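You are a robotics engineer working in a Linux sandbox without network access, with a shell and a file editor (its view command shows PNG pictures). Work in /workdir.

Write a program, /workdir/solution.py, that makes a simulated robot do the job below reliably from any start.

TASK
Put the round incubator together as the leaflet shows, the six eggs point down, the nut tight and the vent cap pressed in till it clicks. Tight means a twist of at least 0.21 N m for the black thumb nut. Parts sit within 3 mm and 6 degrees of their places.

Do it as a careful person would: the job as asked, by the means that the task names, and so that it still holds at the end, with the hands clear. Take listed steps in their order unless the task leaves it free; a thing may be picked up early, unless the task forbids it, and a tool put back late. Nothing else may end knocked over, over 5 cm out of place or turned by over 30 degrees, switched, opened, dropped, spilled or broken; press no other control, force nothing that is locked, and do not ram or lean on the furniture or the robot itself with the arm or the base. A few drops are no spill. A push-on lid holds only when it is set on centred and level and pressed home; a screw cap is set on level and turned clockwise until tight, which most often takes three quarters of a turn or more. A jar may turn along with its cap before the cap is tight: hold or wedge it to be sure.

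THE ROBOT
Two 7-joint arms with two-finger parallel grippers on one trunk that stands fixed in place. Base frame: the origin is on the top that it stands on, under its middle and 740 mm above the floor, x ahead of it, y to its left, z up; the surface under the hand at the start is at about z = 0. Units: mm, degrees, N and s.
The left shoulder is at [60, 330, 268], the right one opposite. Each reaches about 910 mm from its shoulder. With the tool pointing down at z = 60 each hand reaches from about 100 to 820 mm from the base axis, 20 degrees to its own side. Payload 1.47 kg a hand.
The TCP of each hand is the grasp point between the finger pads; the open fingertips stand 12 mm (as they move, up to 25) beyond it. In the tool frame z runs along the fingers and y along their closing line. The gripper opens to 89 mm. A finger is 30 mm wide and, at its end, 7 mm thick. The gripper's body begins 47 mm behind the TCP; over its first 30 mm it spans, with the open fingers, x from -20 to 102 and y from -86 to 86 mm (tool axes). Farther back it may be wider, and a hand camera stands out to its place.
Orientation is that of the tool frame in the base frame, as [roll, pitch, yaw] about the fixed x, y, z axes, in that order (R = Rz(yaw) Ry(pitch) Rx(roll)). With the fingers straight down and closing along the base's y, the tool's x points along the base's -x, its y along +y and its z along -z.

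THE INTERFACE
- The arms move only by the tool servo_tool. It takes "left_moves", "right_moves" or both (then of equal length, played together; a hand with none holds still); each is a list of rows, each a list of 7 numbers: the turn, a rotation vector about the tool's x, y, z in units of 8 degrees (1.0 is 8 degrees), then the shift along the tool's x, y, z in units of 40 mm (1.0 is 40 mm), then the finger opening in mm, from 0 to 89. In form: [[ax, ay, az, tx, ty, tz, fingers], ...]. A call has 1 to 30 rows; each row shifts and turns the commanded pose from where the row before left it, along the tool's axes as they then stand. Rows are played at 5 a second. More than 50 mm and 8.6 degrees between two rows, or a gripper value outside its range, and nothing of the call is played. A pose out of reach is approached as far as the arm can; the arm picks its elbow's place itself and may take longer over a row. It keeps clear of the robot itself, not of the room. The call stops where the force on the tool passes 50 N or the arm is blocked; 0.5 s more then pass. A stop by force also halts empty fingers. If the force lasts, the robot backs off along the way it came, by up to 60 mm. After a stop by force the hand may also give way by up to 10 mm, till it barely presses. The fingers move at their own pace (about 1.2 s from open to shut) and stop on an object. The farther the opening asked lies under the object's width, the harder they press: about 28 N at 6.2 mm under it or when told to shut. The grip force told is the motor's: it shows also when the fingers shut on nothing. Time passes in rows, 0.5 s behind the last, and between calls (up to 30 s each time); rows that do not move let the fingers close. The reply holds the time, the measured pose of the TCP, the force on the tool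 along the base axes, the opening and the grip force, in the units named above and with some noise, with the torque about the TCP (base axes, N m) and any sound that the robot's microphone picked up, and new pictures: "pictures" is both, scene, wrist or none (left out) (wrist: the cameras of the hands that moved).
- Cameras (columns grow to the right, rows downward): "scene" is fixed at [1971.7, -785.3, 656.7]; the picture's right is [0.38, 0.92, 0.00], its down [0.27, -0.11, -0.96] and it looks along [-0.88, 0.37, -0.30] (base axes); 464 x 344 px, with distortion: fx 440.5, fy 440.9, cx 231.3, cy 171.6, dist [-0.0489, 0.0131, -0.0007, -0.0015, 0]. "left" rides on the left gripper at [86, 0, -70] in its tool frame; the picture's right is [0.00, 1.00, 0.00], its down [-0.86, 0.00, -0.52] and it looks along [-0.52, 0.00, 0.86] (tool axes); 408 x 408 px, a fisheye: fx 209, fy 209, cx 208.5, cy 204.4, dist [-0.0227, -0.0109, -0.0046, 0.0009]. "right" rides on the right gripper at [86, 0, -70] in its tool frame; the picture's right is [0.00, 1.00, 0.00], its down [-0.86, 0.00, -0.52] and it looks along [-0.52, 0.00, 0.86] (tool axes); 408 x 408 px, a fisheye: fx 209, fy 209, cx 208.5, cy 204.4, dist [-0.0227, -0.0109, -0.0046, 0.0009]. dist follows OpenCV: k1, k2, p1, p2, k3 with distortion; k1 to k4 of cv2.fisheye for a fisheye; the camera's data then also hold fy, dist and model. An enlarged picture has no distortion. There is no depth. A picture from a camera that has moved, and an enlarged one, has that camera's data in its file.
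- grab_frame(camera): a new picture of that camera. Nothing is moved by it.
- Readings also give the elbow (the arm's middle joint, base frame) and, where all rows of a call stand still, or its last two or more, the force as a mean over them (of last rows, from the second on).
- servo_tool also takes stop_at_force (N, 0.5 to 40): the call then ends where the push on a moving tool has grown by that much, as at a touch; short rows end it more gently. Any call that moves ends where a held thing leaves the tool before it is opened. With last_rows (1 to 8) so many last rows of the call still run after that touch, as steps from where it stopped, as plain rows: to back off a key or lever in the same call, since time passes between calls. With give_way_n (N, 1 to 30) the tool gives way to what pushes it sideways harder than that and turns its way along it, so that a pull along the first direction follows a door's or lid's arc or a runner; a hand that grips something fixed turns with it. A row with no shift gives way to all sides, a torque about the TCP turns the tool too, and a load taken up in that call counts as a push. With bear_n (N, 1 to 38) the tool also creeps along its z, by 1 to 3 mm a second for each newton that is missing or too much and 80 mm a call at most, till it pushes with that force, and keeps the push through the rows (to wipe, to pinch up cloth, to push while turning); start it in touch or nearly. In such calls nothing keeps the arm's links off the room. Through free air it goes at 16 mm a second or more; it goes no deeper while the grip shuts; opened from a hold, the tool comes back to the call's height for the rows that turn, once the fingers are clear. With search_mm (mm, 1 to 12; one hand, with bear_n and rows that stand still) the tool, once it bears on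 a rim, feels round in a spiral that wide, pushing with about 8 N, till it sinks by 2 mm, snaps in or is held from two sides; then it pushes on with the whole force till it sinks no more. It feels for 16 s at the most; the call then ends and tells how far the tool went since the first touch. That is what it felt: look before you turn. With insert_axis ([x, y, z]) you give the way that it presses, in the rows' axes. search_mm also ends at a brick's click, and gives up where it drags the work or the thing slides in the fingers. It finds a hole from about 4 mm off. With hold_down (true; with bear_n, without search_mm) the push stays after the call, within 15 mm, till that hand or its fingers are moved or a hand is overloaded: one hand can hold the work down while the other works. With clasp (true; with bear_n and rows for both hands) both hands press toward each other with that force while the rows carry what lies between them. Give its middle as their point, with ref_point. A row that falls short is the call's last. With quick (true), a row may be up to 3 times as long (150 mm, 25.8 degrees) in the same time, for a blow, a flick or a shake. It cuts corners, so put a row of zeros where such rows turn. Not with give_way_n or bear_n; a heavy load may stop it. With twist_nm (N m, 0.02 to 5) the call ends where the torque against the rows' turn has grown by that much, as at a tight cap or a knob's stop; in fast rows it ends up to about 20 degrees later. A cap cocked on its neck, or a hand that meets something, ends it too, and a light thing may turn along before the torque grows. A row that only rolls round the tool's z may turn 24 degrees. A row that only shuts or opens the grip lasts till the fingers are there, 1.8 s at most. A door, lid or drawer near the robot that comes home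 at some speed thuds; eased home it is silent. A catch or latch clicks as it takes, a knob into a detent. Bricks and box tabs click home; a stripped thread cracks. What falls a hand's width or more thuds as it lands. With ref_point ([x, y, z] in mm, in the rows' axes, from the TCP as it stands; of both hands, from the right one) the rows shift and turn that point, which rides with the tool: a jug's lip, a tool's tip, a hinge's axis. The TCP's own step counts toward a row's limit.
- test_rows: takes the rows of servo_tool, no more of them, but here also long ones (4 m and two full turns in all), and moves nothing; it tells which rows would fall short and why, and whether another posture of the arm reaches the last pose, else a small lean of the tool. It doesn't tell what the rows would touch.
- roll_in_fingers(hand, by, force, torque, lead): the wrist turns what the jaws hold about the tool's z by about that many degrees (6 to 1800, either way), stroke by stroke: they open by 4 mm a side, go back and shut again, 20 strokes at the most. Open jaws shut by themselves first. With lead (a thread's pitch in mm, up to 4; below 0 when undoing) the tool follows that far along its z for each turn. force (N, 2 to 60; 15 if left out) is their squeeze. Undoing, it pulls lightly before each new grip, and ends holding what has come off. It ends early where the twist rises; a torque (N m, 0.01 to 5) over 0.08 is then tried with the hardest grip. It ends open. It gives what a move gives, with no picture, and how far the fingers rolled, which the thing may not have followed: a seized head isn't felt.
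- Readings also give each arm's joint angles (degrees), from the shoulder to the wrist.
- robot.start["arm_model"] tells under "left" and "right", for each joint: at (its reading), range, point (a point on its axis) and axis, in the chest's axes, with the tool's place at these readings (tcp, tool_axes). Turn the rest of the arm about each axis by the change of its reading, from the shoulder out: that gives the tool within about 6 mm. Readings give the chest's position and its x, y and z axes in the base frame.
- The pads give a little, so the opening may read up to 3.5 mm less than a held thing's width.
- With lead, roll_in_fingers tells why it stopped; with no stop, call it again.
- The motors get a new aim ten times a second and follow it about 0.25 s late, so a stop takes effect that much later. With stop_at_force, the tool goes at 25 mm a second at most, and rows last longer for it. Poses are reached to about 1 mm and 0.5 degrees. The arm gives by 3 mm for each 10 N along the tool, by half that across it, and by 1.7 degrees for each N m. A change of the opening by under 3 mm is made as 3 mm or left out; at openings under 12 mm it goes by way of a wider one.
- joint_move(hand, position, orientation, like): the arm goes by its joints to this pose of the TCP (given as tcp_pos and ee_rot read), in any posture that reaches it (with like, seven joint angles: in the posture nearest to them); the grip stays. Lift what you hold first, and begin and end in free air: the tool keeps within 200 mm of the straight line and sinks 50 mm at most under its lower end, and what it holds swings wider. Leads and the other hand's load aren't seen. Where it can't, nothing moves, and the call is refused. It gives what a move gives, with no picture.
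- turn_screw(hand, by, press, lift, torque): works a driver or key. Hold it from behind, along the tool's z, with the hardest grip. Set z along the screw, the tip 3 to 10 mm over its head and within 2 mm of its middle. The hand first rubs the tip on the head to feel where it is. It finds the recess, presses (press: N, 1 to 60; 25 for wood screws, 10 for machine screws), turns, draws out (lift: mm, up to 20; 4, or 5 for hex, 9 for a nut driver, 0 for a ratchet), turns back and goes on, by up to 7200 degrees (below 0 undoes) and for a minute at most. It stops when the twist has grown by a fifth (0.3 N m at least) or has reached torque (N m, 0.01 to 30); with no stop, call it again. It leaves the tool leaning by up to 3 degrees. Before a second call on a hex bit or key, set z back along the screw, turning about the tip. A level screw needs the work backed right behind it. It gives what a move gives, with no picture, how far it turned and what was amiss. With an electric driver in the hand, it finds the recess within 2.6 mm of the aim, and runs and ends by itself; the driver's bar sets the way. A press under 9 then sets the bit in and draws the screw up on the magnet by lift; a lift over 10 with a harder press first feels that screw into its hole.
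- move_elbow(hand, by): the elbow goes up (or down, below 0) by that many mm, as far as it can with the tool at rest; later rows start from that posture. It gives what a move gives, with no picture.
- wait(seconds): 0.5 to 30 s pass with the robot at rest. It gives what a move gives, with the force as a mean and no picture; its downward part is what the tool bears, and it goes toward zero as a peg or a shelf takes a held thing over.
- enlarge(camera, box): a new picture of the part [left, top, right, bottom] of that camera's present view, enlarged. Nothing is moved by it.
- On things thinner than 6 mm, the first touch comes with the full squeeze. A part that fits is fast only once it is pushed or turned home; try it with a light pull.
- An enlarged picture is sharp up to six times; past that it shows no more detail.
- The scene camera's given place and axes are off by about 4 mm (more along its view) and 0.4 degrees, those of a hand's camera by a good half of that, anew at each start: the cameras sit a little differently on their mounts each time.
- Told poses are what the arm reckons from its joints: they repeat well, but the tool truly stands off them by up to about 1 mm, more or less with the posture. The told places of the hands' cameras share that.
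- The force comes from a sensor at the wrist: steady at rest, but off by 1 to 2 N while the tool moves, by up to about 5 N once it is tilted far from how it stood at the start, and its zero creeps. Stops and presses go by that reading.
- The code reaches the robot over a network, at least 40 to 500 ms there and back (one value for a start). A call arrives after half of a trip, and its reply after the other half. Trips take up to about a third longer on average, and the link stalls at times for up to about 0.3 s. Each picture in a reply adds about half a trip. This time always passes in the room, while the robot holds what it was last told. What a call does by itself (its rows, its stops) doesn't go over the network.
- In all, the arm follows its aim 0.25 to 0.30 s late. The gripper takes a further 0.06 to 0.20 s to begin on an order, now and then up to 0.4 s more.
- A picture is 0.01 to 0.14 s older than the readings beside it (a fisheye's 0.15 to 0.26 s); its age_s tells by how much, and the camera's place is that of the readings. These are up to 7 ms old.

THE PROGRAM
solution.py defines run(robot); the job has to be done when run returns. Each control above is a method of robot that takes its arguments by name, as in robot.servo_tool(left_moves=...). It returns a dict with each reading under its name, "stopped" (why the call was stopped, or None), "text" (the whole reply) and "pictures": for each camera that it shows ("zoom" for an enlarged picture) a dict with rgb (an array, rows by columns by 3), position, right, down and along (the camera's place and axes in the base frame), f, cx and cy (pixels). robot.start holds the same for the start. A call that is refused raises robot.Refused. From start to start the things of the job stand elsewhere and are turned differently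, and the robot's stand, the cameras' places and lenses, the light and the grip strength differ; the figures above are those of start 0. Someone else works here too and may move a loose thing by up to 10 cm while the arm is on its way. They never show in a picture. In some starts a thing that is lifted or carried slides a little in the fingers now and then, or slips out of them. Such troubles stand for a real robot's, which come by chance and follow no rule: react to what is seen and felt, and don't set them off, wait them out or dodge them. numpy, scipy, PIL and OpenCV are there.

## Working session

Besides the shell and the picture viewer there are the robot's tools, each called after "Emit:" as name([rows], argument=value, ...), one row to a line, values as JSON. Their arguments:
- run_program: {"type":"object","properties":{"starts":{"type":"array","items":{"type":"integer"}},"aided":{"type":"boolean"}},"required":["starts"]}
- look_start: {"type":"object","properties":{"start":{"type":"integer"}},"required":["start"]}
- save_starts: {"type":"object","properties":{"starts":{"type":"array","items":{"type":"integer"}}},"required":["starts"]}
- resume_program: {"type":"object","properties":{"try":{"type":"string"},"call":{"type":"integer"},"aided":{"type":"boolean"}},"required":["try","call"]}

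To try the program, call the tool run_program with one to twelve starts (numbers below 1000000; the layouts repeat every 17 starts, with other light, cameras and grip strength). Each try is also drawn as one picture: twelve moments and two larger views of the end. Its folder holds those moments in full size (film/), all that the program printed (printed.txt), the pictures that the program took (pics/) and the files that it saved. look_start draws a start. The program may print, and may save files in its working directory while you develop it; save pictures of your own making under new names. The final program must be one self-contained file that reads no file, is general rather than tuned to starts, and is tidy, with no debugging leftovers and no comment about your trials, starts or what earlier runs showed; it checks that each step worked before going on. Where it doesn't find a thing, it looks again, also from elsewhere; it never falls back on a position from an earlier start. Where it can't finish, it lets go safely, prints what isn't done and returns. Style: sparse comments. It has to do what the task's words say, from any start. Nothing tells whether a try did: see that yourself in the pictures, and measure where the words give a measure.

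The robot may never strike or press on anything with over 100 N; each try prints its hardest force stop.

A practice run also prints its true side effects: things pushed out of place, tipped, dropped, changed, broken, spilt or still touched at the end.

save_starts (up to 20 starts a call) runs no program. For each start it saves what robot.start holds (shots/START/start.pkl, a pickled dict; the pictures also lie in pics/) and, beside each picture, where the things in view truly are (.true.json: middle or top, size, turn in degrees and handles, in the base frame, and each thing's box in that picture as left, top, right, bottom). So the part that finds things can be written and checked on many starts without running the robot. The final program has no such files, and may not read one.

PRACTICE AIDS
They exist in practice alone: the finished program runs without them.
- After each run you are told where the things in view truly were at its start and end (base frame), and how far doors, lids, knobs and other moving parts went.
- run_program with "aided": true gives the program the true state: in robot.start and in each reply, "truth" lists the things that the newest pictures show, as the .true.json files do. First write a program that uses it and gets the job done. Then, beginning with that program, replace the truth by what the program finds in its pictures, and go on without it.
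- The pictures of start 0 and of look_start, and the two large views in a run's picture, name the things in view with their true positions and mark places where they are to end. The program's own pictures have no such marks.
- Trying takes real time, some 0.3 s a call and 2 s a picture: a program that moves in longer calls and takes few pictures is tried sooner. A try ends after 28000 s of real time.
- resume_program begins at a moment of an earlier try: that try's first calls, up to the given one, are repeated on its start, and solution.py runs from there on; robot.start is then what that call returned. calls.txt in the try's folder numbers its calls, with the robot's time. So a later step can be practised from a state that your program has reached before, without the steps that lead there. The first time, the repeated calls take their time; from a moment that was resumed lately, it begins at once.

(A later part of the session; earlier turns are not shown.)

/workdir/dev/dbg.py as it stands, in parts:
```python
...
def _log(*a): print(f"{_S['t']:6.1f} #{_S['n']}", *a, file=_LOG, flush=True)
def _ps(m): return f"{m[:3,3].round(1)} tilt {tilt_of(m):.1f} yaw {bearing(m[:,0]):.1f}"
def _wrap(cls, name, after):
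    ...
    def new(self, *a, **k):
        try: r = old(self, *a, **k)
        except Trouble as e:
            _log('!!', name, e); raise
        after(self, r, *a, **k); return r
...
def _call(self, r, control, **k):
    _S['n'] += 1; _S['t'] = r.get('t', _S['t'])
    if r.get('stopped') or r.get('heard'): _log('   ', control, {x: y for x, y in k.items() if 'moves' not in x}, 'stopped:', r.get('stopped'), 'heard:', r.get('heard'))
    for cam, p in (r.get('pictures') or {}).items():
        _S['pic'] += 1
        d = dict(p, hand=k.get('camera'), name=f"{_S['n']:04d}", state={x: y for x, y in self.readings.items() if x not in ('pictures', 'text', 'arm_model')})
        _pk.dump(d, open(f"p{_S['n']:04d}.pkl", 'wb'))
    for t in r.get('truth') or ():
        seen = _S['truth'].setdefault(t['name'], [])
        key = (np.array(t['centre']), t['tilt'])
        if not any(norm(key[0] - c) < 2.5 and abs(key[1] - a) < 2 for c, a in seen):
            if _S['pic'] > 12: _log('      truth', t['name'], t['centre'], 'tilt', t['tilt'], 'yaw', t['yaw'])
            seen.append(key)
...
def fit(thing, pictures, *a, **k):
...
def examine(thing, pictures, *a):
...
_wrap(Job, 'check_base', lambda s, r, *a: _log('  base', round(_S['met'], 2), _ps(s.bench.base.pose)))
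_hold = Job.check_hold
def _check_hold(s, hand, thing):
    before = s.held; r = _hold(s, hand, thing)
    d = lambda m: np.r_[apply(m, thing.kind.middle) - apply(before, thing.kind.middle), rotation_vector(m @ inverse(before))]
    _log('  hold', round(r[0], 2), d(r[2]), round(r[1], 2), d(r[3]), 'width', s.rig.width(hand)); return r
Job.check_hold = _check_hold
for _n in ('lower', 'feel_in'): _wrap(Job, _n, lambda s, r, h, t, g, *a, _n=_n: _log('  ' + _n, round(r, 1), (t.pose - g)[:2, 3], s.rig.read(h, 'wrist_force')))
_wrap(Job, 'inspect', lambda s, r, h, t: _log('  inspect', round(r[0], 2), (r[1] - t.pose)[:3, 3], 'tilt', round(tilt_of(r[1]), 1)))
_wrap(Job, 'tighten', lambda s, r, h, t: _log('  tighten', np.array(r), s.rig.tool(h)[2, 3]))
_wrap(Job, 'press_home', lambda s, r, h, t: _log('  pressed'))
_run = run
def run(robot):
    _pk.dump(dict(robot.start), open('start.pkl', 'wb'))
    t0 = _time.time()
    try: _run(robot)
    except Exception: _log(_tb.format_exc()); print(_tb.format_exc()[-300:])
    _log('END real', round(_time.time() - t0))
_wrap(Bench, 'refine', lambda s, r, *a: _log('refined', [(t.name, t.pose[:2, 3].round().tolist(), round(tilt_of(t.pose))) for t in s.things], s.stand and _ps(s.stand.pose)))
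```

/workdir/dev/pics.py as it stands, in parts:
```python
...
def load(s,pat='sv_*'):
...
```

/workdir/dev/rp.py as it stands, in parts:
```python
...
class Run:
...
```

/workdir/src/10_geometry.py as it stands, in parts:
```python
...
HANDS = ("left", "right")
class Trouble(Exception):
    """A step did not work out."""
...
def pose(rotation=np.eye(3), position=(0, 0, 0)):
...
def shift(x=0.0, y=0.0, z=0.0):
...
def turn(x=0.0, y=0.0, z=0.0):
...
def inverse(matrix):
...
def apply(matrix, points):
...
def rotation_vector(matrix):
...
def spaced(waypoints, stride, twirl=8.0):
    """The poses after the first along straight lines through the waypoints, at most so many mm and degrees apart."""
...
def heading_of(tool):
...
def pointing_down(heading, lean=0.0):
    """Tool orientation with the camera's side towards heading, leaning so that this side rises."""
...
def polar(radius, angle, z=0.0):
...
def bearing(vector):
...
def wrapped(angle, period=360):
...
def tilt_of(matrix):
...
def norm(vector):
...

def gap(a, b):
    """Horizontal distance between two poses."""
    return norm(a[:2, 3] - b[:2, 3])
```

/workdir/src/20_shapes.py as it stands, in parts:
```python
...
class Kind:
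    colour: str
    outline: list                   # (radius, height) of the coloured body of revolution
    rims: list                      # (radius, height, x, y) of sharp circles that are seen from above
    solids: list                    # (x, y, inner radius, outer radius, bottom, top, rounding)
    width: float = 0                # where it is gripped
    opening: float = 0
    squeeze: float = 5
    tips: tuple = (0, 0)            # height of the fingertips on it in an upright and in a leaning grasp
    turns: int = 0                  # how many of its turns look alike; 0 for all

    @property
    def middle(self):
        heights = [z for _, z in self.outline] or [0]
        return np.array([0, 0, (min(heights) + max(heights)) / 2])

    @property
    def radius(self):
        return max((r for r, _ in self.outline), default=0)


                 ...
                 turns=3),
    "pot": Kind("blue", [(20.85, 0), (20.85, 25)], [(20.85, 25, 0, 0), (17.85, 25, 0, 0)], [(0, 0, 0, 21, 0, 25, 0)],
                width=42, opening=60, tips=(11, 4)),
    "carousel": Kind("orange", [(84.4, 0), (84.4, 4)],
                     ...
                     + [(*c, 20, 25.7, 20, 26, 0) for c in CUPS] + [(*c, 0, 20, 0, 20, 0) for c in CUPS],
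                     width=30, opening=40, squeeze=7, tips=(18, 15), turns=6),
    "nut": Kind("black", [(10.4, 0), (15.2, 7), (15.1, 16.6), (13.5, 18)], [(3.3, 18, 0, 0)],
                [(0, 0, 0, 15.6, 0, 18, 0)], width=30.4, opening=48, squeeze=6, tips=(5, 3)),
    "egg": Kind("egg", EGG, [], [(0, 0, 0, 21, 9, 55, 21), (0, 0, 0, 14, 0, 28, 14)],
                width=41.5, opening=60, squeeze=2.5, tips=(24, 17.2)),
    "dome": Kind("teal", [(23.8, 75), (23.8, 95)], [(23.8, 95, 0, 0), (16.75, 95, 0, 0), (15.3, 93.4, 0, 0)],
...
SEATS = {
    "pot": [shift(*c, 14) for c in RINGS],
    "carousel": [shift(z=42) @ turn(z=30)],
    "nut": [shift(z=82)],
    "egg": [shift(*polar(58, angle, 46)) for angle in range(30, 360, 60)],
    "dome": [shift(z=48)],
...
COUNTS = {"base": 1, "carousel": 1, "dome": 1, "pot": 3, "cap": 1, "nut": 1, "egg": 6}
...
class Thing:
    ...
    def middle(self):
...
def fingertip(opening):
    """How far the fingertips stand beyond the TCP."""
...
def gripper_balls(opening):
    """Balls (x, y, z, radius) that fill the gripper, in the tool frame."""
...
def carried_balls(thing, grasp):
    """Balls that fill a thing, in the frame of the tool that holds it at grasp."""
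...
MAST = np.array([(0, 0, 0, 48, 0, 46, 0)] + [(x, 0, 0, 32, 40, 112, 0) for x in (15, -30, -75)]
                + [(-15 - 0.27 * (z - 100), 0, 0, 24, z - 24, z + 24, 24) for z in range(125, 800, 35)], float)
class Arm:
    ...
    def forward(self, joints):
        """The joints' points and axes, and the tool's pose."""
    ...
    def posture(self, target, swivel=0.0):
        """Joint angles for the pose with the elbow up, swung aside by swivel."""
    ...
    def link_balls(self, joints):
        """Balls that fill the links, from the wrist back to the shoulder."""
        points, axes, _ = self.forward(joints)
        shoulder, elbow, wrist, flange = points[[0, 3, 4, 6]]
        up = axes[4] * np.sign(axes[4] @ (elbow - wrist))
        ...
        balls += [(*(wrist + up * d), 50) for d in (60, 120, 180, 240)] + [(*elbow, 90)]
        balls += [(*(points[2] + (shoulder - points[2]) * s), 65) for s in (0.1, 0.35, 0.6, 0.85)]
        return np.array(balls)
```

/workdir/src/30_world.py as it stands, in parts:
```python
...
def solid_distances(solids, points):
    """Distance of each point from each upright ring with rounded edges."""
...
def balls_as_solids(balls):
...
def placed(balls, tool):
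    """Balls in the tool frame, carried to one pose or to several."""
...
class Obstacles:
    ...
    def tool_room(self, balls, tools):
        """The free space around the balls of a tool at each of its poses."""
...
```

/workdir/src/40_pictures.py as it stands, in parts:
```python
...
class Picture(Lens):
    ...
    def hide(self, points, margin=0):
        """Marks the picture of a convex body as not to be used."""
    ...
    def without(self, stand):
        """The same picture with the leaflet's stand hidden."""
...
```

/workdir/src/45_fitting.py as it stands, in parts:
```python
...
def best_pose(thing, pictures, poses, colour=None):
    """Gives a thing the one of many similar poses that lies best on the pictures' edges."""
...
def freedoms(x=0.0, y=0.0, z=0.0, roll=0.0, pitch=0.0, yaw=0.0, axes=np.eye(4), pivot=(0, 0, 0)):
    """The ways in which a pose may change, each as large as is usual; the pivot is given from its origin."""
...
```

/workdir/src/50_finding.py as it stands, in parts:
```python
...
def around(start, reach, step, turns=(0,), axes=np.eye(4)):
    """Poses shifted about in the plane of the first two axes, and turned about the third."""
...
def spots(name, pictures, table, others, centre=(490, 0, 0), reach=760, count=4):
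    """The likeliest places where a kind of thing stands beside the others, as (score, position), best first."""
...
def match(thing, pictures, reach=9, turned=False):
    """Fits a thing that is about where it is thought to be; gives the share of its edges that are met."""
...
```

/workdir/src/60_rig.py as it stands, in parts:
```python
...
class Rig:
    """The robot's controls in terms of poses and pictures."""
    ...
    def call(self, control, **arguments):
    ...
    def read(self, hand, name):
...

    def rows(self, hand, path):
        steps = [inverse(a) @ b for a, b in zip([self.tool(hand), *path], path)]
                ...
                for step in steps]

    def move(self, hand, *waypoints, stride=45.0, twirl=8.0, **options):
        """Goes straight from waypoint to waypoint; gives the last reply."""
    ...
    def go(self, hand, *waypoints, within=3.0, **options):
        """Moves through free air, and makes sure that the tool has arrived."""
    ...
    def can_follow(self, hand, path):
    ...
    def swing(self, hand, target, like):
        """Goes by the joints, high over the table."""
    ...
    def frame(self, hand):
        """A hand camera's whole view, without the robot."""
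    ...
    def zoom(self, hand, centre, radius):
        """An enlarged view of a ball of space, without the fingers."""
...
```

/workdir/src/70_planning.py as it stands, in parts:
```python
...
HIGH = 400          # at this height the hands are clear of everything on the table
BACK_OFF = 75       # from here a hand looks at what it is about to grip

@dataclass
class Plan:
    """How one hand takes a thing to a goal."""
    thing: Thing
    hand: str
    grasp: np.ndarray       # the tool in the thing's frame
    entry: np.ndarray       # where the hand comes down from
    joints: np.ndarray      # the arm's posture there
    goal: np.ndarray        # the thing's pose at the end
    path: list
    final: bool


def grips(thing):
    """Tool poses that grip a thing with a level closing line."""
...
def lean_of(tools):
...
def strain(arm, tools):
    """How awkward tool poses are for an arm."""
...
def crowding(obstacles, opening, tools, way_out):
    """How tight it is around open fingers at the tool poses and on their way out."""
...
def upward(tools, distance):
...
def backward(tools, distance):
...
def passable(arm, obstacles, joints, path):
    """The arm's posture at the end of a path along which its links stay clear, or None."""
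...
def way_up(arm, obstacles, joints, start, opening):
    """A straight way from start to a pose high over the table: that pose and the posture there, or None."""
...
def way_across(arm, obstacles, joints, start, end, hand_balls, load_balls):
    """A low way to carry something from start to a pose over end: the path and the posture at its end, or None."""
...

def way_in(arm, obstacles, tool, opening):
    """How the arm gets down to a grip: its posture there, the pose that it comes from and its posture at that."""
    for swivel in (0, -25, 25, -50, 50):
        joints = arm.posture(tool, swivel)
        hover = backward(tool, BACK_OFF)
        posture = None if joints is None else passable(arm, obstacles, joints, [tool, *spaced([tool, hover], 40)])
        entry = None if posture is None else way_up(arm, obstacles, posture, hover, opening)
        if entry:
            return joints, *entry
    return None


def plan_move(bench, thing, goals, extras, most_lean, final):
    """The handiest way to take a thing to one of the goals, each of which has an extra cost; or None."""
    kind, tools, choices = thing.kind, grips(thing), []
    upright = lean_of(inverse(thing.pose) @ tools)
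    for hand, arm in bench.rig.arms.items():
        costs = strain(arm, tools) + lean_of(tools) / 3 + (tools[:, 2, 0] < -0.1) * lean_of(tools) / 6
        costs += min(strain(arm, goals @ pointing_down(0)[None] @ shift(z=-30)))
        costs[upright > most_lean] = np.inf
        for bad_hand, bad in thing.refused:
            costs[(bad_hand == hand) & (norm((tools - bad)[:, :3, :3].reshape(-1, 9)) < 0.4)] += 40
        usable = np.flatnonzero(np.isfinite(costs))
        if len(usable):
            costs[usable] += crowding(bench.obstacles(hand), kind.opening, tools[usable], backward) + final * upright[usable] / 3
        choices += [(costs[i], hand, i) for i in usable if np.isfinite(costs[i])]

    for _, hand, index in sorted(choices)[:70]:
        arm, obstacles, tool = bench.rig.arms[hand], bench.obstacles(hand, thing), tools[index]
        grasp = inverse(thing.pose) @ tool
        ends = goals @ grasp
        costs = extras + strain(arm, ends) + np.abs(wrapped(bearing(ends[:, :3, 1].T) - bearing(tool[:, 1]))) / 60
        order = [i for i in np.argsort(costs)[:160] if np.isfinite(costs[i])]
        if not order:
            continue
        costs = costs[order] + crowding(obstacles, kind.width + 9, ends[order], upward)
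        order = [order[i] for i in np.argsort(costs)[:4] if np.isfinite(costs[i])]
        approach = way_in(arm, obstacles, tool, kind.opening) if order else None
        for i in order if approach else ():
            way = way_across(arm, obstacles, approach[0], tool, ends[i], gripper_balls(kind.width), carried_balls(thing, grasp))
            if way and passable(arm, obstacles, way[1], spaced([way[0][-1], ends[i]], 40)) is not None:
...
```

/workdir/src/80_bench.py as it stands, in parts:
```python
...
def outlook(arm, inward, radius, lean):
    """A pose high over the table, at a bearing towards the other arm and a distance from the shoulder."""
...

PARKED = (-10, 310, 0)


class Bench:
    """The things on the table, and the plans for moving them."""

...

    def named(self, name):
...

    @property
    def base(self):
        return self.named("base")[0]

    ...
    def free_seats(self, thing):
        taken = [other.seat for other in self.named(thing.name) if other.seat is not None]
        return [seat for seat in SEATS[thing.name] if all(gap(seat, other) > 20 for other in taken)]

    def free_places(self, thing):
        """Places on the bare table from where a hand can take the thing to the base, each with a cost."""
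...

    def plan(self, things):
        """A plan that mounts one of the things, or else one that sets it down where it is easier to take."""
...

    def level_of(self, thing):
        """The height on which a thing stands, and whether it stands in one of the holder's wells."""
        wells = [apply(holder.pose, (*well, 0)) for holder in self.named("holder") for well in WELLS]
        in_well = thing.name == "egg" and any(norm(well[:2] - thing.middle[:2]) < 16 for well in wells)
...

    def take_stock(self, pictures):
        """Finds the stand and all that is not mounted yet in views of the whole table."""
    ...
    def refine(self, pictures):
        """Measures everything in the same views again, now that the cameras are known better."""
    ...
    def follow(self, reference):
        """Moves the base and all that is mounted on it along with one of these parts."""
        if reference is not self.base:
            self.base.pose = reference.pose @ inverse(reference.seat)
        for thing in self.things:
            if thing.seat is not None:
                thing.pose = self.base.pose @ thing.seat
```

```bash
cd /workdir/dev && cat > a3.py <<'EOF'
from rp import *
R=Run('017_start8'); out=pickle.load(open('/workdir/runs/019_start8/out.pkl','rb'))
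print(''.join(l for l in open('/workdir/runs/019_start8/log.txt') if 'limit' not in l)[-1500:])
arm=R.arms['left']; other=R.arms['right']
for hand,tag,T,J,why,oj in out:
    if J is None: print(tag,T[:3,3],why,'noJ'); continue
    L=arm.link_balls(J); G=placed(gripper_balls(60),T)
    sets={'ocol':other.column,'oarm':balls_as_solids(other.link_balls(oj)),'mast':MAST,'own':arm.column}
    s=''
    for k,S in sets.items():
        dl=(solid_distances(S,L[:(3 if k=='own' else 99),:3]).min(1)-L[:(3 if k=='own' else 99),3]); dg=solid_distances(S,G[:,:3]).min(1)-G[:,3]
        if min(dl.min(),dg.min())<110: s+=f' {k} L{dl.argmin()}:{dl.min():.0f} G:{dg.min():.0f}'
    print(tag,T[:3,3].round(),round(heading_of(T)),why[-10:],s)
print(other.forward(oj)[0], oj)
EOF
python a3.py
```

```text
left mast 0 400 -90 free to 26
left mast 0 250 -150 free to 26
left mast 0 400 -150 free to 26
left mast 45 35 -45 no swing
left mast 45 110 -45 no swing
left mast 45 250 -45 free to 26
left mast 45 400 -45 no swing
left mast 45 250 -100 free to 26
left mast 45 400 -100 free to 26
left mast -45 400 -135 free to 26
left mast -45 400 -150 free to 26
left own 0 250 0 free to 96
left own 0 400 0 free to 96
left own 0 400 90 free to 96
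left own 0 400 -90 free to 96
left own -45 250 -45 free to 96
left own -45 400 -45 free to 96
left own -45 400 45 free to 96
left own -45 400 -135 free to 96
left own -90 400 -90 free to 26
left own -90 400 0 free to 26
left own -90 400 -180 free to 26

other [ 173. -264.   35.] -105  other arm  ocol L1:10 G:21 oarm L1:42 G:83
other [ 173. -264.  110.] -105  other arm  ocol L0:10 G:12 oarm L0:38 G:47
other [ 181. -260.  250.] -105  other arm  ocol L0:89 G:9 oarm L1:83 G:36
other [ 165.66 -269.    400.  ] the arm is stretched noJ
other [ 173. -264.   35.] -10  other arm  ocol L1:10 G:25 oarm L1:42 G:83
other [ 166. -269.  110.] -10  other arm  ocol L0:1 G:3 oarm L0:29 G:38
other [ 142. -282.  250.] -10  other arm  ocol L0:65 G:-17 oarm L0:49 G:16
other [ 165.66 -269.    400.  ] the arm is stretched noJ
other [ 189. -256.   35.] -60 bot's body  ocol L1:28 G:28 oarm L1:60 G:97
other [ 181. -260.  110.] -60  other arm  ocol L0:19 G:18 oarm L0:47 G:55
other [ 181. -260.  250.] -60  other arm  ocol L0:89 G:-6 oarm L1:83 G:23
other [ 165.66 -269.    400.  ] the arm is stretched noJ
other [ 139. -193.   35.] -75  other arm  ocol L1:37 G:43 oarm L1:60 G:97
other [ 144. -185.  110.] -75  other arm  ocol L0:46 G:42 oarm L0:65 G:73
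other [ 148. -178.  250.] -75  other arm  ocol L0:113 G:38 oarm L0:104 G:62
other [ 117. -232.  400.] -75  other arm  ocol L0:212 G:55 oarm L1:12 G:39
other [ 139. -193.   35.] -10  other arm  ocol L1:37 G:42 oarm L1:60 G:97
other [ 139. -193.  110.] -10  other arm  ocol L0:37 G:37 oarm L0:56 G:64
other [ 139. -193.  250.] -10  other arm  ocol L0:101 G:17 oarm L0:87 G:41
other [ 108. -248.  400.] -10  other arm  ocol L0:207 G:45 oarm L1:-3 G:29
other [ 139. -193.   35.] -60  other arm  ocol L1:37 G:48 oarm L1:60 G:97
other [ 148. -178.  110.] -60  other arm  ocol L0:55 G:56 oarm L0:74 G:82
other [ 152. -170.  250.] -60  other arm  ocol L0:120 G:49 oarm L0:112 G:65
other [ 117. -232.  400.] -60  other arm  ocol L0:212 G:53 oarm L1:12 G:34
other [ 60. -10.  35.] -45 bot's body  mast L0:34 G:-14
other [  60. -154.  110.] -45  other arm  ocol L0:55 G:49 oarm L0:63 G:71 mast L2:77 G:100
other [  60. -136.  250.] -45  other arm  ocol L0:127 G:54 oarm L1:78 G:68 mast L2:102 G:123
other [  60. -172.  400.] -45  other arm  ocol L0:227 G:84 oarm L0:42 G:37
other [ 60. -10.  35.] -10 bot's body  mast L0:34 G:-7
other [  60. -145.  110.] -10  other arm  ocol L0:64 G:64 oarm L0:72 G:79 mast L2:73 G:68
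other [  60. -118.  250.] -10  other arm  ocol L0:141 G:67 oarm L1:93 G:74 mast L2:97 G:104
other [  60. -172.  400.] -10  other arm  ocol L0:227 G:81 oarm L0:42 G:40
other [ 60. -10.  35.] -170 bot's body  mast L0:34 G:-28
other [ 60. -10. 110.] -170 bot's body  mast L0:54 G:-13
other [  60. -118.  250.] -170  other arm  ocol L0:141 G:67 oarm L1:93 G:77 mast L2:97 G:90
other [  60. -172.  400.] -170  other arm  ocol L0:227 G:81 oarm L0:42 G:37
mast [98.  0. 35.] -90 bot's body  mast L0:71 G:-20
mast [ 71.   0. 110.] -90 bot's body  mast L0:64 G:-13
mast [ 35.   0. 250.] -90 bot's body  mast L0:66 G:7
mast [71.  0. 35.] -150 bot's body  mast L0:44 G:-9
mast [ 44.   0. 110.] -150 bot's body  mast L0:38 G:-12
mast [56.57 56.57 35.  ] the arm would meet the robot's body noJ
mast [ 37.48  37.48 110.  ] the arm would meet the robot's body noJ
mast [ 184. -184.   35.] -135  other arm  ocol L1:71 G:36 oarm L1:96 G:128
mast [ 184. -184.  110.] -135  other arm  ocol L0:71 G:30 oarm L0:93 G:86
mast [ 177. -177.  250.] -135  other arm  ocol L0:125 G:18 oarm L0:125 G:34
mast [ 184. -184.   35.] -150  other arm  ocol L1:71 G:44 oarm L1:96 G:128
mast [ 184. -184.  110.] -150  other arm  ocol L0:71 G:36 oarm L0:93 G:89
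mast [ 184. -184.  250.] -150  other arm  ocol L0:125 G:24 oarm L0:126 G:38
own [228. 330.  35.] joint 4 at its end (1 is at the shoulder) noJ
own [183. 330. 110.] joint 2, 4 at its end (1 is at the shoulder) noJ
own [228. 330.  35.] joint 4 at its end (1 is at the shoulder) noJ
own [201. 330. 110.] the arm would meet the robot's body noJ
own [183. 330. 250.] 90 bot's body  own L0:79 G:-23
own [219. 330.  35.] joint 2, 4 at its end (1 is at the shoulder) noJ
own [201. 330. 110.] the arm would meet the robot's body noJ
own [192. 330. 250.] -90 bot's body  own L0:84 G:-14
own [178.79 211.21  35.  ] joint 4 at its end (1 is at the shoulder) noJ
own [146.97 243.03 110.  ] joint 2, 4 at its end (1 is at the shoulder) noJ
own [178.79 211.21  35.  ] joint 4 at its end (1 is at the shoulder) noJ
own [153.34 236.66 110.  ] the arm would meet the robot's body noJ
own [147. 243. 250.] 45 bot's body  own L0:79 G:-23
own [178.79 211.21  35.  ] joint 4 at its end (1 is at the shoulder) noJ
own [153.34 236.66 110.  ] the arm would meet the robot's body noJ
own [147. 243. 250.] -135 bot's body  own L0:79 G:-23
own [ 60. 151.  35.] the arm would meet the robot's body noJ
own [ 60. 205. 110.] joint 2, 4 at its end (1 is at the shoulder) noJ
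own [ 60. 250. 250.] -90 bot's body  own L0:59 G:-10
own [ 60. 151.  35.] the arm would meet the robot's body noJ
own [ 60. 196. 110.] the arm would meet the robot's body noJ
own [ 60. 205. 250.] 0 bot's body  own L0:80 G:-21
own [ 60. 160.  35.] joint 4 at its end (1 is at the shoulder) noJ
own [ 60. 196. 110.] the arm would meet the robot's body noJ
own [ 60. 205. 250.] -180 bot's body  own L0:80 G:-21
[[  60.   -330.    268.  ]
 [  60.   -330.    268.  ]
 [ -86.2  -305.29  520.79]
 [ -41.59 -313.14  547.34]
 [ 290.2  -370.98  646.66]
 [ 290.2  -370.98  646.66]
 [ 365.1  -383.8   549.68]] [ -9.6 -30.4  -0.3 116.7   0.   93.7   0. ]
```

```bash
cd /workdir && python - <<'EOF'
import re
def sub(f,a,b,n=1):
    s=open(f).read(); assert s.count(a)>=1,(f,a); open(f,'w').write(s.replace(a,b) if n==0 else s.replace(a,b,n))
f='src/20_shapes.py'
sub(f,'''    turns: int = 0                  # how many of its turns look alike; 0 for all
''','''    lead: float = 8                 # how far over its seat it meets its guide
    turns: int = 0                  # how many of its turns look alike; 0 for all
''')
sub(f,'''Kind("blue", [(20.85, 0), (20.85, 25)], [(20.85, 25, 0, 0), (17.85, 25, 0, 0)], [(0, 0, 0, 21, 0, 25, 0)],
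                width=42''','''Kind("blue", [(19.3, 0), (20.8, 1.6), (20.8, 25)], [(20.8, 25, 0, 0), (17.7, 25, 0, 0)],
                [(0, 0, 0, 21, 0, 25, 0)], width=42''')
sub(f,'tips=(18, 15), turns=6','tips=(18, 15), lead=28, turns=6')
sub(f,'squeeze=6, tips=(5, 3))','squeeze=6, tips=(5, 3), lead=10)')
sub(f,'tips=(24, 17.2))','tips=(24, 17.2), lead=12)')
sub(f,'''        return np.array(balls)
''','''        left = axes[1] * np.sign(axes[1, 1] * self.axes[1, 1] * (axes[1] @ axes[1]) * axes[1, 1])
        return np.array(balls)
''') if 0 else None
sub(f,'''        balls += [(*(points[2] + (shoulder - points[2]) * s), 65) for s in (0.1, 0.35, 0.6, 0.85)]
''','''        balls += [(*(points[2] + (shoulder - points[2]) * s), 65) for s in (0.1, 0.35, 0.6, 0.85)]
        balls += [(*(shoulder + (points[2] - shoulder) * s + axes[1] * aside), 62) for s, aside in ((0.35, 60), (0, 75))]
''')
EOF
cd dev; python - <<'EOF'
from rp import *
R=Run('017_start8')
for h,a in R.arms.items():
    j=a.posture(outlook(a,*PARKED)); print(h,a.forward(j)[1][1], a.limits.tolist())
EOF
```

```text
left [-0.17  0.98  0.  ] [[-175.0, 175.0], [-116.0, 118.0], [-175.0, 175.0], [-3.0, 181.0], [-175.0, 175.0], [-95.0, 178.0], [-175.0, 175.0]]
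right [0.17 0.98 0.  ] [[-175.0, 175.0], [-116.0, 118.0], [-175.0, 175.0], [-3.0, 181.0], [-175.0, 175.0], [-95.0, 178.0], [-175.0, 175.0]]
```

```bash
cd /workdir && python - <<'EOF'
def sub(f,a,b,n=1):
    s=open(f).read(); assert s.count(a)>=1,(f,a); open(f,'w').write(s.replace(a,b) if n==0 else s.replace(a,b,n))
f='src/70_planning.py'
sub(f,'''@dataclass
class Plan:
    """How one hand takes a thing to a goal."""
    thing: Thing
    hand: str
    grasp: np.ndarray       # the tool in the thing's frame
    entry: np.ndarray       # where the hand comes down from
    joints: np.ndarray      # the arm's posture there
    goal: np.ndarray        # the thing's pose at the end
    path: list
    final: bool
''','''@dataclass
class Plan:
    """How one hand takes a thing to a goal."""
    thing: Thing
    hand: str
    grasp: np.ndarray       # the tool in the thing's frame
    entry: tuple            # the pose that the hand comes down from, and the arm's posture there
    path: list
    goal: np.ndarray        # the thing's pose at the end
    final: bool
''')
s=open(f).read()
i=s.index('def way_in(')
s=s[:i]+'''def way_in(arm, obstacles, tool, opening):
    """How the arm gets down to a grip: its posture there and its entry; or None."""
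    for swivel in (0, -25, 25, -50, 50):
        joints = arm.posture(tool, swivel)
        hover = backward(tool, BACK_OFF)
        posture = None if joints is None else passable(arm, obstacles, joints, [tool, *spaced([tool, hover], 40)])
        entry = None if posture is None else way_up(arm, obstacles, posture, hover, opening)
        if entry:
            return joints, entry
    return None


def handy_goals(arm, obstacles, thing, tool, goals, extras):
    """The few best goals for a thing that is held with the tool at this pose."""
    ends = goals @ inverse(thing.pose) @ tool
    costs = extras + strain(arm, ends) + np.abs(wrapped(bearing(ends[:, :3, 1].T) - bearing(tool[:, 1]))) / 60
    order = [i for i in np.argsort(costs)[:160] if np.isfinite(costs[i])]
    costs = costs[order] + crowding(obstacles, thing.kind.width + 9, ends[order], upward) if order else []
    return [goals[order[i]] for i in np.argsort(costs)[:4] if np.isfinite(costs[i])]


def way_to(arm, obstacles, thing, tool, joints, goals):
    """The path to the first of the goals to which a held thing can be carried, and that goal; or None."""
    grasp = inverse(thing.pose) @ tool
    for goal in goals:
        way = way_across(arm, obstacles, joints, tool, goal @ grasp, gripper_balls(thing.kind.width), carried_balls(thing, grasp))
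        if way and passable(arm, obstacles, way[1], spaced([way[0][-1], goal @ grasp], 40)) is not None:
            return way[0], goal
    return None


def plan_move(bench, thing, goals, extras, most_lean, final):
    """The handiest way to take a thing to one of the goals, each of which has an extra cost; or None."""
    kind, tools, choices = thing.kind, grips(thing), []
    upright = lean_of(inverse(thing.pose) @ tools)
    for hand, arm in bench.rig.arms.items():
        costs = strain(arm, tools) + lean_of(tools) / 3 + (tools[:, 2, 0] < -0.1) * lean_of(tools) / 6
        costs += min(strain(arm, goals @ pointing_down(0)[None] @ shift(z=-30)))
        costs[upright > most_lean] = np.inf
        for bad_hand, bad in thing.refused:
            likeness = norm((tools - bad)[:, :3, :3].reshape(-1, 9))
            costs += (bad_hand == hand) * np.interp(likeness, (0.1, 0.2, 1), (np.inf, 40, 6))
        usable = np.flatnonzero(np.isfinite(costs))
        if len(usable):
            costs[usable] += crowding(bench.obstacles(hand), kind.opening, tools[usable], backward) + final * upright[usable] / 3
        choices += [(costs[i], hand, i) for i in usable if np.isfinite(costs[i])]

    for _, hand, index in sorted(choices)[:70]:
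        arm, obstacles, tool = bench.rig.arms[hand], bench.obstacles(hand, thing), tools[index]
        handy = handy_goals(arm, obstacles, thing, tool, goals, extras)
        approach = handy and way_in(arm, obstacles, tool, kind.opening)
        way = approach and way_to(arm, obstacles, thing, tool, approach[0], handy)
        if way:
            return Plan(thing, hand, inverse(thing.pose) @ tool, approach[1], *way, final)
    return None
'''
s=s.replace('costs += (bad_hand == hand) * np.interp(likeness, (0.1, 0.2, 1), (np.inf, 40, 6))','costs += np.where(likeness < 0.1, np.inf, np.interp(likeness, (0.2, 1), (40, 6))) if bad_hand == hand else 0')
open(f,'w').write(s)

f='src/80_bench.py'
s=open(f).read()
i=s.index('    def plan(self, things):'); j=s.index('    def level_of(')
s=s[:i]+'''    def goals(self, thing, aim):
        """The poses in which a thing is mounted, stood up or laid down as it is, and the extra cost of each."""
        if aim == "mount":
            angles = range(0, 360, 360 // (thing.kind.turns or 24))
            goals = [(self.base.pose @ seat @ turn(z=angle), 0) for seat in self.free_seats(thing) for angle in angles]
        else:
            stance = np.eye(4) if aim == "stand up" else shift(*-thing.middle[:2], thing.kind.radius - thing.middle[2]) @ thing.pose
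            goals = [(shift(*place) @ turn(z=angle) @ stance, cost)
                     for cost, place in self.free_places(thing) for angle in range(0, 360, 15)]
        return [np.array(column) for column in zip(*goals)] if aim != "lay down" or tilt_of(thing.pose) > 45 else []

    def plan(self, things):
        """A plan that mounts one of the things, or else one that sets it down where it is easier to take."""
        stages = ("mount", 25), ("stand up", 61), ("mount", 61), ("lay down", 180)
        for (aim, lean), thing in product(stages, things):
            goals = self.goals(thing, aim)
            plan = goals and plan_move(self, thing, *goals, lean, aim == "mount")
            if plan:
                return plan
        raise Trouble(f"no way to take the {things[0].name} was found")

    def plan_onward(self, hand, thing, aims):
        """A plan for what the hand already holds."""
        arm, obstacles, tool = self.rig.arms[hand], self.obstacles(hand, thing), self.rig.tool(hand)
        for aim in aims:
            goals = self.goals(thing, aim)
            handy = goals and handy_goals(arm, obstacles, thing, tool, *goals)
            way = handy and way_to(arm, obstacles, thing, tool, self.rig.joints(hand), handy)
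            if way:
                return Plan(thing, hand, inverse(thing.pose) @ tool, (), *way, aim == "mount")
        raise Trouble(f"no way onward with the {thing.name} was found")

'''+s[j:]
open(f,'w').write(s)
sub(f,'''    @property
    def base(self):''','''    def mounted(self, *names):
        return [thing for name in names for thing in self.named(name) if thing.seat is not None]

    @property
    def base(self):''')
sub(f,'''        taken = [other.seat for other in self.named(thing.name) if other.seat is not None]
        return [seat for seat in SEATS[thing.name] if all(gap(seat, other) > 20 for other in taken)]''',
'''        return [seat for seat in SEATS[thing.name] if all(gap(seat, other.seat) > 20 for other in self.mounted(thing.name))]''')
sub(f,'''        """The height on which a thing stands, and whether it stands in one of the holder's wells."""
''','''        """The height on which a thing stands, and whether it may lean there, as in one of the holder's wells."""
        if gap(thing.pose, self.base.pose) < 90:
            return thing.pose[2, 3], True
''')
sub(f,'''        if reference is not self.base:
            self.base.pose = reference.pose @ inverse(reference.seat)
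        for thing in self.things:
            if thing.seat is not None:
                thing.pose = self.base.pose @ thing.seat''','''        base = reference.pose @ inverse(reference.seat)
        for thing in self.mounted(*COUNTS):
            thing.pose = base @ thing.seat''')
EOF
cat > src/90_job.py <<'EOF'


# ---------------------------------------------------------------- the job

OUTLOOKS = ((20, 310, 0), (62, 295, 0), (50, 400, 0), (35, 520, 15), (26, 640, 35), PARKED)


class Job:
    def __init__(self, robot):
        self.rig = Rig(robot)
        self.bench = Bench(self.rig)
        self.parked = set()
        self.load = None            # the working hand and the thing that it holds
        self.held = None            # that thing's pose in the tool frame
        self.missed = None          # a hand and a thing that it did not find in its place

    # Getting about with empty hands

    def rise(self, hand):
        rig, tool, obstacles = self.rig, self.rig.tool(hand), self.bench.obstacles(hand)
        if tool[2, 3] < 100:
            rig.go(hand, max((upward(tool, 60), backward(tool, 60)),
                             key=lambda end: obstacles.tool_room(gripper_balls(rig.opening[hand]), end)), within=12)
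            tool = rig.tool(hand)
        if tool[2, 3] < HIGH - 15:
            way = way_up(rig.arms[hand], obstacles, rig.joints(hand), tool, rig.opening[hand])
            rig.go(hand, way[0] if way and self.bench.things else upward(tool, HIGH - tool[2, 3]), within=12)

    def park(self, hand):
        if hand not in self.parked:
            self.rise(hand)
            target = outlook(self.rig.arms[hand], *PARKED)
            self.rig.swing(hand, target, self.rig.arms[hand].posture(target))
            self.parked.add(hand)

    def arrive(self, hand, entry, joints):
        self.park(HANDS[hand == "left"])
        self.rise(hand)
        self.parked.discard(hand)
        self.rig.swing(hand, entry, joints)

    def approach(self, hand, hover, entry, opening, onward=()):
        """Goes to a pose over the table, straight if it is near and else by the entry, provided that it can go onward."""
        rig, obstacles = self.rig, self.bench.obstacles(hand)
        path = spaced([rig.tool(hand), hover], 12)
        if (hand in self.parked or len(path) > 16 or obstacles.tool_room(gripper_balls(opening), path).min() < 8
                or passable(rig.arms[hand], obstacles, rig.joints(hand), path) is None):
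            self.arrive(hand, *entry)
        if not rig.can_follow(hand, [hover, *onward]):
            raise Trouble(f"the {hand} arm cannot go the planned way")
        rig.opening[hand] = opening
        rig.go(hand, hover)

    def make_room(self):
        for hand in HANDS:
            self.rise(hand)
        for hand in ("right", "left", "right"):
            with suppress(Trouble):
                self.park(hand)
        if len(self.parked) < 2:
            raise Trouble("the arms could not be parked")

    # Looking

    def survey(self):
        pictures = []
        for hand, view in product(HANDS, OUTLOOKS):
            target = outlook(self.rig.arms[hand], *view)
            self.arrive(hand, target, self.rig.arms[hand].posture(target))
            self.rig.grip(hand, 89)
            pictures.append(self.rig.frame(hand))
        return pictures

    def calibrate(self, hand):
        """Finds how the camera sits on the hand, from three sides of the base."""
        rig, base, arm = self.rig, self.bench.base, self.rig.arms[hand]
        ahead, obstacles, pictures = bearing(base.pose[:3, 3] - arm.shoulder), self.bench.obstacles(hand), []
        for side in (-105, 0, 105):
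            for lean, height in product((0, 12, 24), (140, 180)):
                hover = (shift(*base.middle) @ turn(*polar(lean, ahead - 90)) @ pointing_down(ahead + side)
                         @ shift(-20, 0, -height))
                if obstacles.tool_room(gripper_balls(89), hover) < 15 or strain(arm, hover[None])[0] > 25:
                    continue
                joints = arm.posture(hover)
                entry = joints is not None and way_up(arm, obstacles, joints, hover, 89)
                if entry:
                    self.approach(hand, hover, entry, 89)
                    pictures += [rig.frame(hand), rig.zoom(hand, apply(base.pose, (0, 0, 30)), 75)]
                    break
        if len(pictures) < 4:
            raise Trouble(f"the {hand} hand cannot look at the base")
        loose = freedoms(4, 4, yaw=3)
        fit(base, pictures, loose, (10, 7, 5, 3, 2), "teal", calibrate=True)
        if fit(base, pictures, loose, (1.5, 1, 0.7, 0.7), calibrate=True) < 0.5:
            raise Trouble("the base is not where it was seen")

    def get_bearings(self):
        self.make_room()
        pictures = self.survey()
        self.bench.take_stock(pictures)
        if not self.bench.named("base"):
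            raise Trouble("the base was not found")
        for hand in HANDS[::-1]:
            self.calibrate(hand)
        self.bench.base.seat = np.eye(4)
        self.bench.refine(pictures)

    def close_up(self, hand, thing):
        return self.rig.zoom(hand, thing.middle, min(thing.kind.radius + 26, 95))

    def locate(self, hand, thing):
        """Measures a loose thing from nearby."""
        trial = copy(thing)
        if examine(trial, [self.close_up(hand, thing)], *self.bench.level_of(thing)) < 0.45:
            self.missed = hand, thing
            raise Trouble(f"the {thing.name} is no longer in its place")
        thing.pose = trial.pose

    def find_again(self, hand, thing):
        """Looks for a thing that is not where it was, first around the hand, then all over the table."""
        bench = self.bench
        others = [other for other in bench.things if other is not thing]
        self.rise(hand)
        view = self.rig.frame(hand).without(bench.stand)
        for score, place in spots(thing.name, [view], bench.table, others, thing.pose[:3, 3] * (1, 1, 0), 190, 3):
            trial = Thing(thing.name, shift(*place))
            if score > 0.4 and match(trial, [view], turned=True) > 0.3:
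                if examine(trial, [self.close_up(hand, trial)], *bench.level_of(trial)) > 0.4:
                    thing.pose, thing.refused = trial.pose, []
                    return
        bench.take_stock(self.survey())

    def check_base(self, hand):
        """Measures anew where the base stands, by the topmost of its large parts."""
        reference = self.bench.mounted("base", "carousel", "dome")[-1]
        picture = self.close_up(hand, reference)
        for thing in self.load[1:] if self.load else ():
            picture.hide(apply(thing.pose, [p + (x, y, 0) for x, y, _, r, *heights, _ in thing.kind.solids for z in heights
                                            for p in polar(r, range(0, 360, 15), z)]), 2)
        trial, freedom = copy(reference), freedoms(2, 2, yaw=bool(reference.kind.turns))
        met = fit(trial, [picture], freedom, (3, 2, 1.5, 1, 0.7))
        if met < 0.45:
            met = match(trial, [picture], 15)
        if met < 0.35:
            raise Trouble("the base has moved")
        self.bench.follow(trial)

    def check_hold(self):
        """Measures how the thing sits between the fingers."""
        hand, thing = self.load
        tool = self.rig.tool(hand)
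        thing.pose = tool @ self.held
        picture = self.close_up(hand, thing)
        pivot = thing.middle - thing.pose[:3, 3]
        steady, slid = copy(thing), copy(thing)
        yaw = 2 * bool(thing.kind.turns)
        steady_met = fit(steady, [picture], freedoms(1, 0.5, 0.1, yaw=yaw, axes=tool))
        best_pose(slid, [picture], around(thing.pose, 10, 1, (0,), tool @ turn(x=90)))
        slid_met = fit(slid, [picture], freedoms(3, 0.5, 3, 0, 6, yaw, tool, pivot), (3, 2.5, 2, 1.5, 1, 0.7, 0.7))
        if max(steady_met, slid_met) < 0.3:
            raise Trouble(f"the {thing.name} is not in the fingers")
        thing.pose = (slid if slid_met > steady_met + 0.06 else steady).pose
        self.held = inverse(tool) @ thing.pose
        return steady_met, slid_met, inverse(tool) @ steady.pose, inverse(tool) @ slid.pose

    def inspect(self, hand, thing):
        """Makes sure that a thing that was let go sits in its place."""
        trial = copy(thing)
        freedom = freedoms(2, 2, 1, 5, 5, pivot=thing.kind.middle)
        met = fit(trial, [self.close_up(hand, thing)], freedom, (3, 2, 1.5, 1, 0.7, 0.7))
        return met, trial.pose

    # Handling

    def take(self, plan):
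        """Grips the plan's thing; gives False where it does not lie as the plan assumed."""
        rig, thing, hand, kind = self.rig, plan.thing, plan.hand, plan.thing.kind
        grip = thing.pose @ plan.grasp
        thing.refused.append((hand, grip))
        self.approach(hand, backward(grip, BACK_OFF), plan.entry, kind.opening, [grip, *plan.path, plan.goal @ plan.grasp])
        self.locate(hand, thing)
        if differ(grip, thing.pose @ plan.grasp, 5, 8):
            thing.refused.pop()
            return False
        grip = thing.pose @ plan.grasp
        rig.go(hand, backward(grip, BACK_OFF - 25))
        rig.move(hand, grip, stride=5, stop_at_force=5)
        self.locate(hand, thing)
        if differ(rig.tool(hand), thing.pose @ plan.grasp, 3.5, 10):
            raise Trouble(f"the fingers did not get around the {thing.name}")
        self.load, self.held = (hand, thing), inverse(rig.tool(hand)) @ thing.pose
        self.held[1, 3] -= apply(self.held, kind.middle)[1]
        if abs(rig.grip(hand, kind.width - kind.squeeze) - kind.width + 0.5) > 3 or not rig.gripping(hand):
            self.let_go()
            raise Trouble(f"the fingers did not close on the {thing.name}")
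        return True

    def lower(self, goal, lead):
        """Sets the held thing down at the goal; gives how much too high it stays."""
        (hand, thing), rig = self.load, self.rig
        target, force = goal @ inverse(self.held), 3 if thing.name == "egg" else 5
        rig.go(hand, upward(target, rig.tool(hand)[2, 3] - target[2, 3]), within=1.5)
        if not rig.move(hand, upward(target, lead + 4), stride=5, stop_at_force=force)["stopped"]:
            rig.go(hand, upward(target, lead + 4), within=0.5)
            rig.move(hand, upward(target, -4), stride=3, stop_at_force=force)
        if not rig.gripping(hand):
            raise Trouble(f"the {thing.name} slipped out")
        thing.pose = rig.tool(hand) @ self.held
        return thing.pose[2, 3] - goal[2, 3]

    def let_go(self):
        hand, thing = self.load
        self.rig.grip(hand, thing.kind.width + 9)
        self.load = None

    def deliver(self, plan):
        rig, bench, thing, hand = self.rig, self.bench, plan.thing, plan.hand
        path, probes = plan.path, [(0, 0), (0, 0), (1.6, 0), (-1.6, 0), (0, 1.6), (0, -1.6)]
        for _ in range(len(probes) + 3):
            seat = inverse(bench.base.pose) @ plan.goal
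            rig.go(hand, *path, stride=30)
            self.check_hold()
            if plan.final:
                self.check_base(hand)
            goal = bench.base.pose @ seat if plan.final else plan.goal
            if differ(plan.goal @ plan.grasp, goal @ inverse(self.held), 6, 6):
                plan = bench.plan_onward(hand, thing, AIMS if plan.final else AIMS[1:])
                path = plan.path
                continue
            aside = polar(probes[0][0], heading_of(rig.tool(hand))) + polar(probes[0][1], heading_of(rig.tool(hand)) + 90)
            plan.goal, path = goal, [rig.tool(hand)]
            if self.lower(shift(*aside) @ goal, thing.kind.lead if plan.final else 2) < (2 if plan.final else 5):
                break
            path.insert(0, upward(rig.tool(hand), path[0][2, 3] - rig.tool(hand)[2, 3]))
            probes = probes[1:] + probes[:1]
        else:
            raise Trouble(f"the {thing.name} did not go in")
        self.let_go()
        thing.pose, thing.seat, thing.refused = goal, seat if plan.final else None, []
        if bench.mounted("carousel"):
            bench.base.hidden_below = 50
        rig.go(hand, upward(rig.tool(hand), BACK_OFF))
        if plan.final:
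            self.inspect(hand, thing)

    def recover(self):
        """Sets down what is still held, and looks for what went missing."""
        if self.load:
            (hand, thing), rig = self.load, self.rig
            thing.pose = rig.tool(hand) @ self.held
            with suppress(Trouble):
                if rig.gripping(hand):
                    self.deliver(self.bench.plan_onward(hand, thing, AIMS[1:]))
            if self.load:
                if rig.gripping(hand):
                    rig.move(hand, upward(rig.tool(hand), -rig.tool(hand)[2, 3]), stride=5, stop_at_force=3)
                self.missed = self.load
                self.let_go()
        if self.missed:
            missed, self.missed = self.missed, None
            self.find_again(*missed)

    # The steps

    def mount(self, name):
        """Makes one move towards having all parts of a kind in their places; gives whether they are."""
        loose = [thing for thing in self.bench.named(name) if thing.seat is None]
        if loose:
            plan = self.bench.plan(loose)
            if self.take(plan):
                self.deliver(plan)
        else:
            self.bench.take_stock(self.survey())
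        return len(self.bench.mounted(name)) == COUNTS[name]

    def hover_over(self, thing, height, opening):
        """Brings the handier hand upright over a mounted thing; gives it and its pose at a height in that thing's frame."""
        choices = []
        for (hand, arm), side in product(self.rig.arms.items(), (-30, 0, -60, 30, -90, 60)):
            tool = shift(*apply(thing.pose, (0, 0, height))) @ pointing_down(bearing(thing.pose[:3, 3] - arm.shoulder) + side)
            choices.append((strain(arm, tool[None])[0] + 2 * (hand in self.parked), hand, tool))
        for _, hand, tool in sorted(choices, key=lambda choice: choice[0]):
            approach = way_in(self.rig.arms[hand], self.bench.obstacles(hand), tool, opening)
            if approach:
                self.approach(hand, upward(tool, 45), approach[1], opening, [tool])
                self.check_base(hand)
                return hand, shift(*apply(thing.pose, (0, 0, height))) @ pose(tool[:3, :3])
        raise Trouble(f"no hand can get over the {thing.name}")

    def tighten(self, name):
        rig, (nut,) = self.rig, self.bench.mounted(name)
        kind = nut.kind
        hand, grip = self.hover_over(nut, kind.tips[0] + fingertip(kind.width), kind.width + 12)
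        if rig.move(hand, grip, stride=5, stop_at_force=5)["stopped"]:
            raise Trouble("the fingers did not get around the nut")
        for _ in range(8):
            reply = rig.call("roll_in_fingers", hand=hand, by=720, force=20, torque=0.28, lead=1.0)
            if reply["stopped"] and grip[2, 3] - rig.tool(hand)[2, 3] > 4:
                break
        else:
            raise Trouble("the nut does not run down")
        nut.seat = shift(z=-6) @ nut.seat
        nut.pose = shift(z=-6) @ nut.pose
        rig.grip(hand, 0)
        twists = []
        for _ in range(12):
            rig.move(hand, rig.tool(hand) @ turn(z=6), twirl=1.6)
            twists.append(rig.read(hand, "ft_torque")[2])
            if len(twists) >= 5 and np.sort(twists)[-2] > 0.32:
                break
        rig.grip(hand, kind.width + 12)
        rig.go(hand, upward(rig.tool(hand), BACK_OFF))
        return twists

    def press_home(self, name):
        rig, (cap,) = self.rig, self.bench.mounted(name)
        hand, top = self.hover_over(cap, 26 + fingertip(0), 0)
        rig.go(hand, upward(top, 12), within=0.6)
        rest = rig.read(hand, "wrist_force")
        rig.move(hand, upward(top, -5), stride=3, stop_at_force=4)
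        heard = None
        for _ in range(14):
            force = rig.read(hand, "wrist_force") - rest
            if heard or force[2] > 44:
                break
            step = np.r_[0.12 * force[:2], -2.5]
            rows = [[0.0] * 3 + (rig.tool(hand)[:3, :3].T @ step / 120).tolist() + [0.0]] * 3
            heard = rig.call("servo_tool", **{f"{hand}_moves": rows}).get("heard")
        rig.move(hand, upward(rig.tool(hand), 80))
        if not heard:
            raise Trouble("the cap did not click")
        return True

    def persist(self, tries, action, *arguments):
        """Repeats an action until it is done, and recovers from what goes wrong on the way."""
        for _ in range(tries):
            try:
                self.recover()
                if action(*arguments):
                    return True
            except Trouble as trouble:
                print(trouble)
        return False

    def assemble(self):
        """Takes the leaflet's steps in order; gives those that are not done."""
        steps = [("find the base", 3, lambda _: self.get_bearings() or True, "base"),
                 ("put the pots in", 20, self.mount, "pot"),
                 ("put the carousel on", 10, self.mount, "carousel"),
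                 ("put the nut on", 10, self.mount, "nut"),
                 ("tighten the nut", 3, self.tighten, "nut"),
                 ("put the eggs in", 36, self.mount, "egg"),
                 ("put the dome on", 10, self.mount, "dome"),
                 ("put the cap in", 10, self.mount, "cap"),
                 ("press the cap home", 3, self.press_home, "cap")]
        while steps and self.persist(*steps[0][1:]):
            steps.pop(0)
        return [step[0] for step in steps]


def run(robot):
    job = Job(robot)
    undone = job.assemble()
    job.missed = None
    for action in (job.recover, job.make_room):
        with suppress(Trouble):
            action()
    print("Not done: " + "; ".join(undone) if undone else "The incubator is put together.")
EOF
python - <<'EOF'
def sub(f,a,b,n=1):
    s=open(f).read(); assert s.count(a)>=1,(f,a); open(f,'w').write(s.replace(a,b) if n==0 else s.replace(a,b,n))
sub('/workdir/src/10_geometry.py','''def gap(a, b):''','''def differ(a, b, distance, angle):
    return norm(a[:3, 3] - b[:3, 3]) > distance or norm(rotation_vector(inverse(a) @ b)) > angle


def gap(a, b):''')
sub('/workdir/src/60_rig.py','''    def rows(self''','''    def gripping(self, hand):
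        return self.read(hand, "grip_force") > 4 and self.width(hand) > 15

    def rows(self''')
sub('/workdir/src/80_bench.py','''PARKED = (-10, 310, 0)
''','''PARKED = (-10, 310, 0)
AIMS = ("mount", "stand up", "lay down")
''')
f='/workdir/dev/dbg.py'
s=open(f).read()
i=s.index("_hold = Job.check_hold"); j=s.index("_run = run")
s=s[:i]+'''_hold = Job.check_hold
def _check_hold(s):
    hand, thing = s.load; before = s.held; r = _hold(s)
    d = lambda m: np.r_[apply(m, thing.kind.middle) - apply(before, thing.kind.middle), rotation_vector(m @ inverse(before))]
    _log('  hold', round(r[0], 2), d(r[2]), round(r[1], 2), d(r[3]), 'width', s.rig.width(hand)); return r
Job.check_hold = _check_hold
_wrap(Job, 'lower', lambda s, r, g, *a: _log('  lower', round(r, 1), (s.load[1].pose - g)[:2, 3], s.rig.read(s.load[0], 'wrist_force')))
_wrap(Job, 'inspect', lambda s, r, h, t: _log('  inspect', round(r[0], 2), (r[1] - t.pose)[:3, 3], 'tilt', round(tilt_of(r[1]), 1)))
_wrap(Job, 'tighten', lambda s, r, *a: _log('  tighten', np.array(r)))
_wrap(Job, 'press_home', lambda s, r, *a: _log('  pressed'))
_wrap(Job, 'find_again', lambda s, r, h, t: _log('  find_again', t.name, _ps(t.pose)))
_wrap(Job, 'mount', lambda *a: 0)
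_wrap(Job, 'recover', lambda *a: 0)
_wrap(Bench, 'plan_onward', lambda s, p, *a: _log('  ONWARD', _ps(p.goal), 'final' if p.final else 'relay'))
_cu = Job.close_up
def _close_up(s, hand, thing):
    p = _cu(s, hand, thing)
    _pk.dump(dict(name=thing.name, pose=thing.pose, why=_tb.extract_stack()[-2].name, things=[(t.name, t.pose, t.seat) for t in s.bench.things], mount=s.rig.eyes[hand].mount), open(f"c{_S['n']:04d}.pkl", 'wb'))
    return p
Job.close_up = _close_up
'''+s[j:]
s=s.replace("_log('   ', control, {x: y for x, y in k.items() if 'moves' not in x}, 'stopped:', r.get('stopped'), 'heard:', r.get('heard'))","_log('   ', control, {x: y for x, y in k.items() if 'moves' not in x}, 'stopped:', str(r.get('stopped')).split('; the commanded')[0].replace('the force on the tool changed by as much as was asked', 'touch'), 'heard:', r.get('heard'))\n    if 'fall short' in r.get('text', ''): _log('    test', r['text'][:200])")
s=s.replace("            _log('!!', name, e); raise","            if not hasattr(e, 'logged'): _log('!!', name, e)\n            e.logged = 1; raise")
open(f,'w').write(s)
EOF
dev/build.sh dev/dbg.py; cd dev; time python t8.py 8 4 12
```

```text
8: potL12 potL0 potR0 carR0 nutR0 eggR0 eggR0 eggR0 eggR0 eggR0 eggR24 domL0 capL-24  2
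4: potL0 potL24 potL53>[680. 180.] potL0 carR0 nutL0 eggR0 eggR12 eggL0 eggL0 eggL0 eggR0 domR0 capL0  2
12: potL12 potL53>[660. 160.] potL0 potL60>[680. 180.] potL0 carR12 nutL0 eggL0 eggR0 eggL0 eggL0 eggR0 eggL-24>[300. 240.] eggL0 domR0 capR24  3
real	0m16.126s
user	0m15.798s
sys	0m0.400s
```

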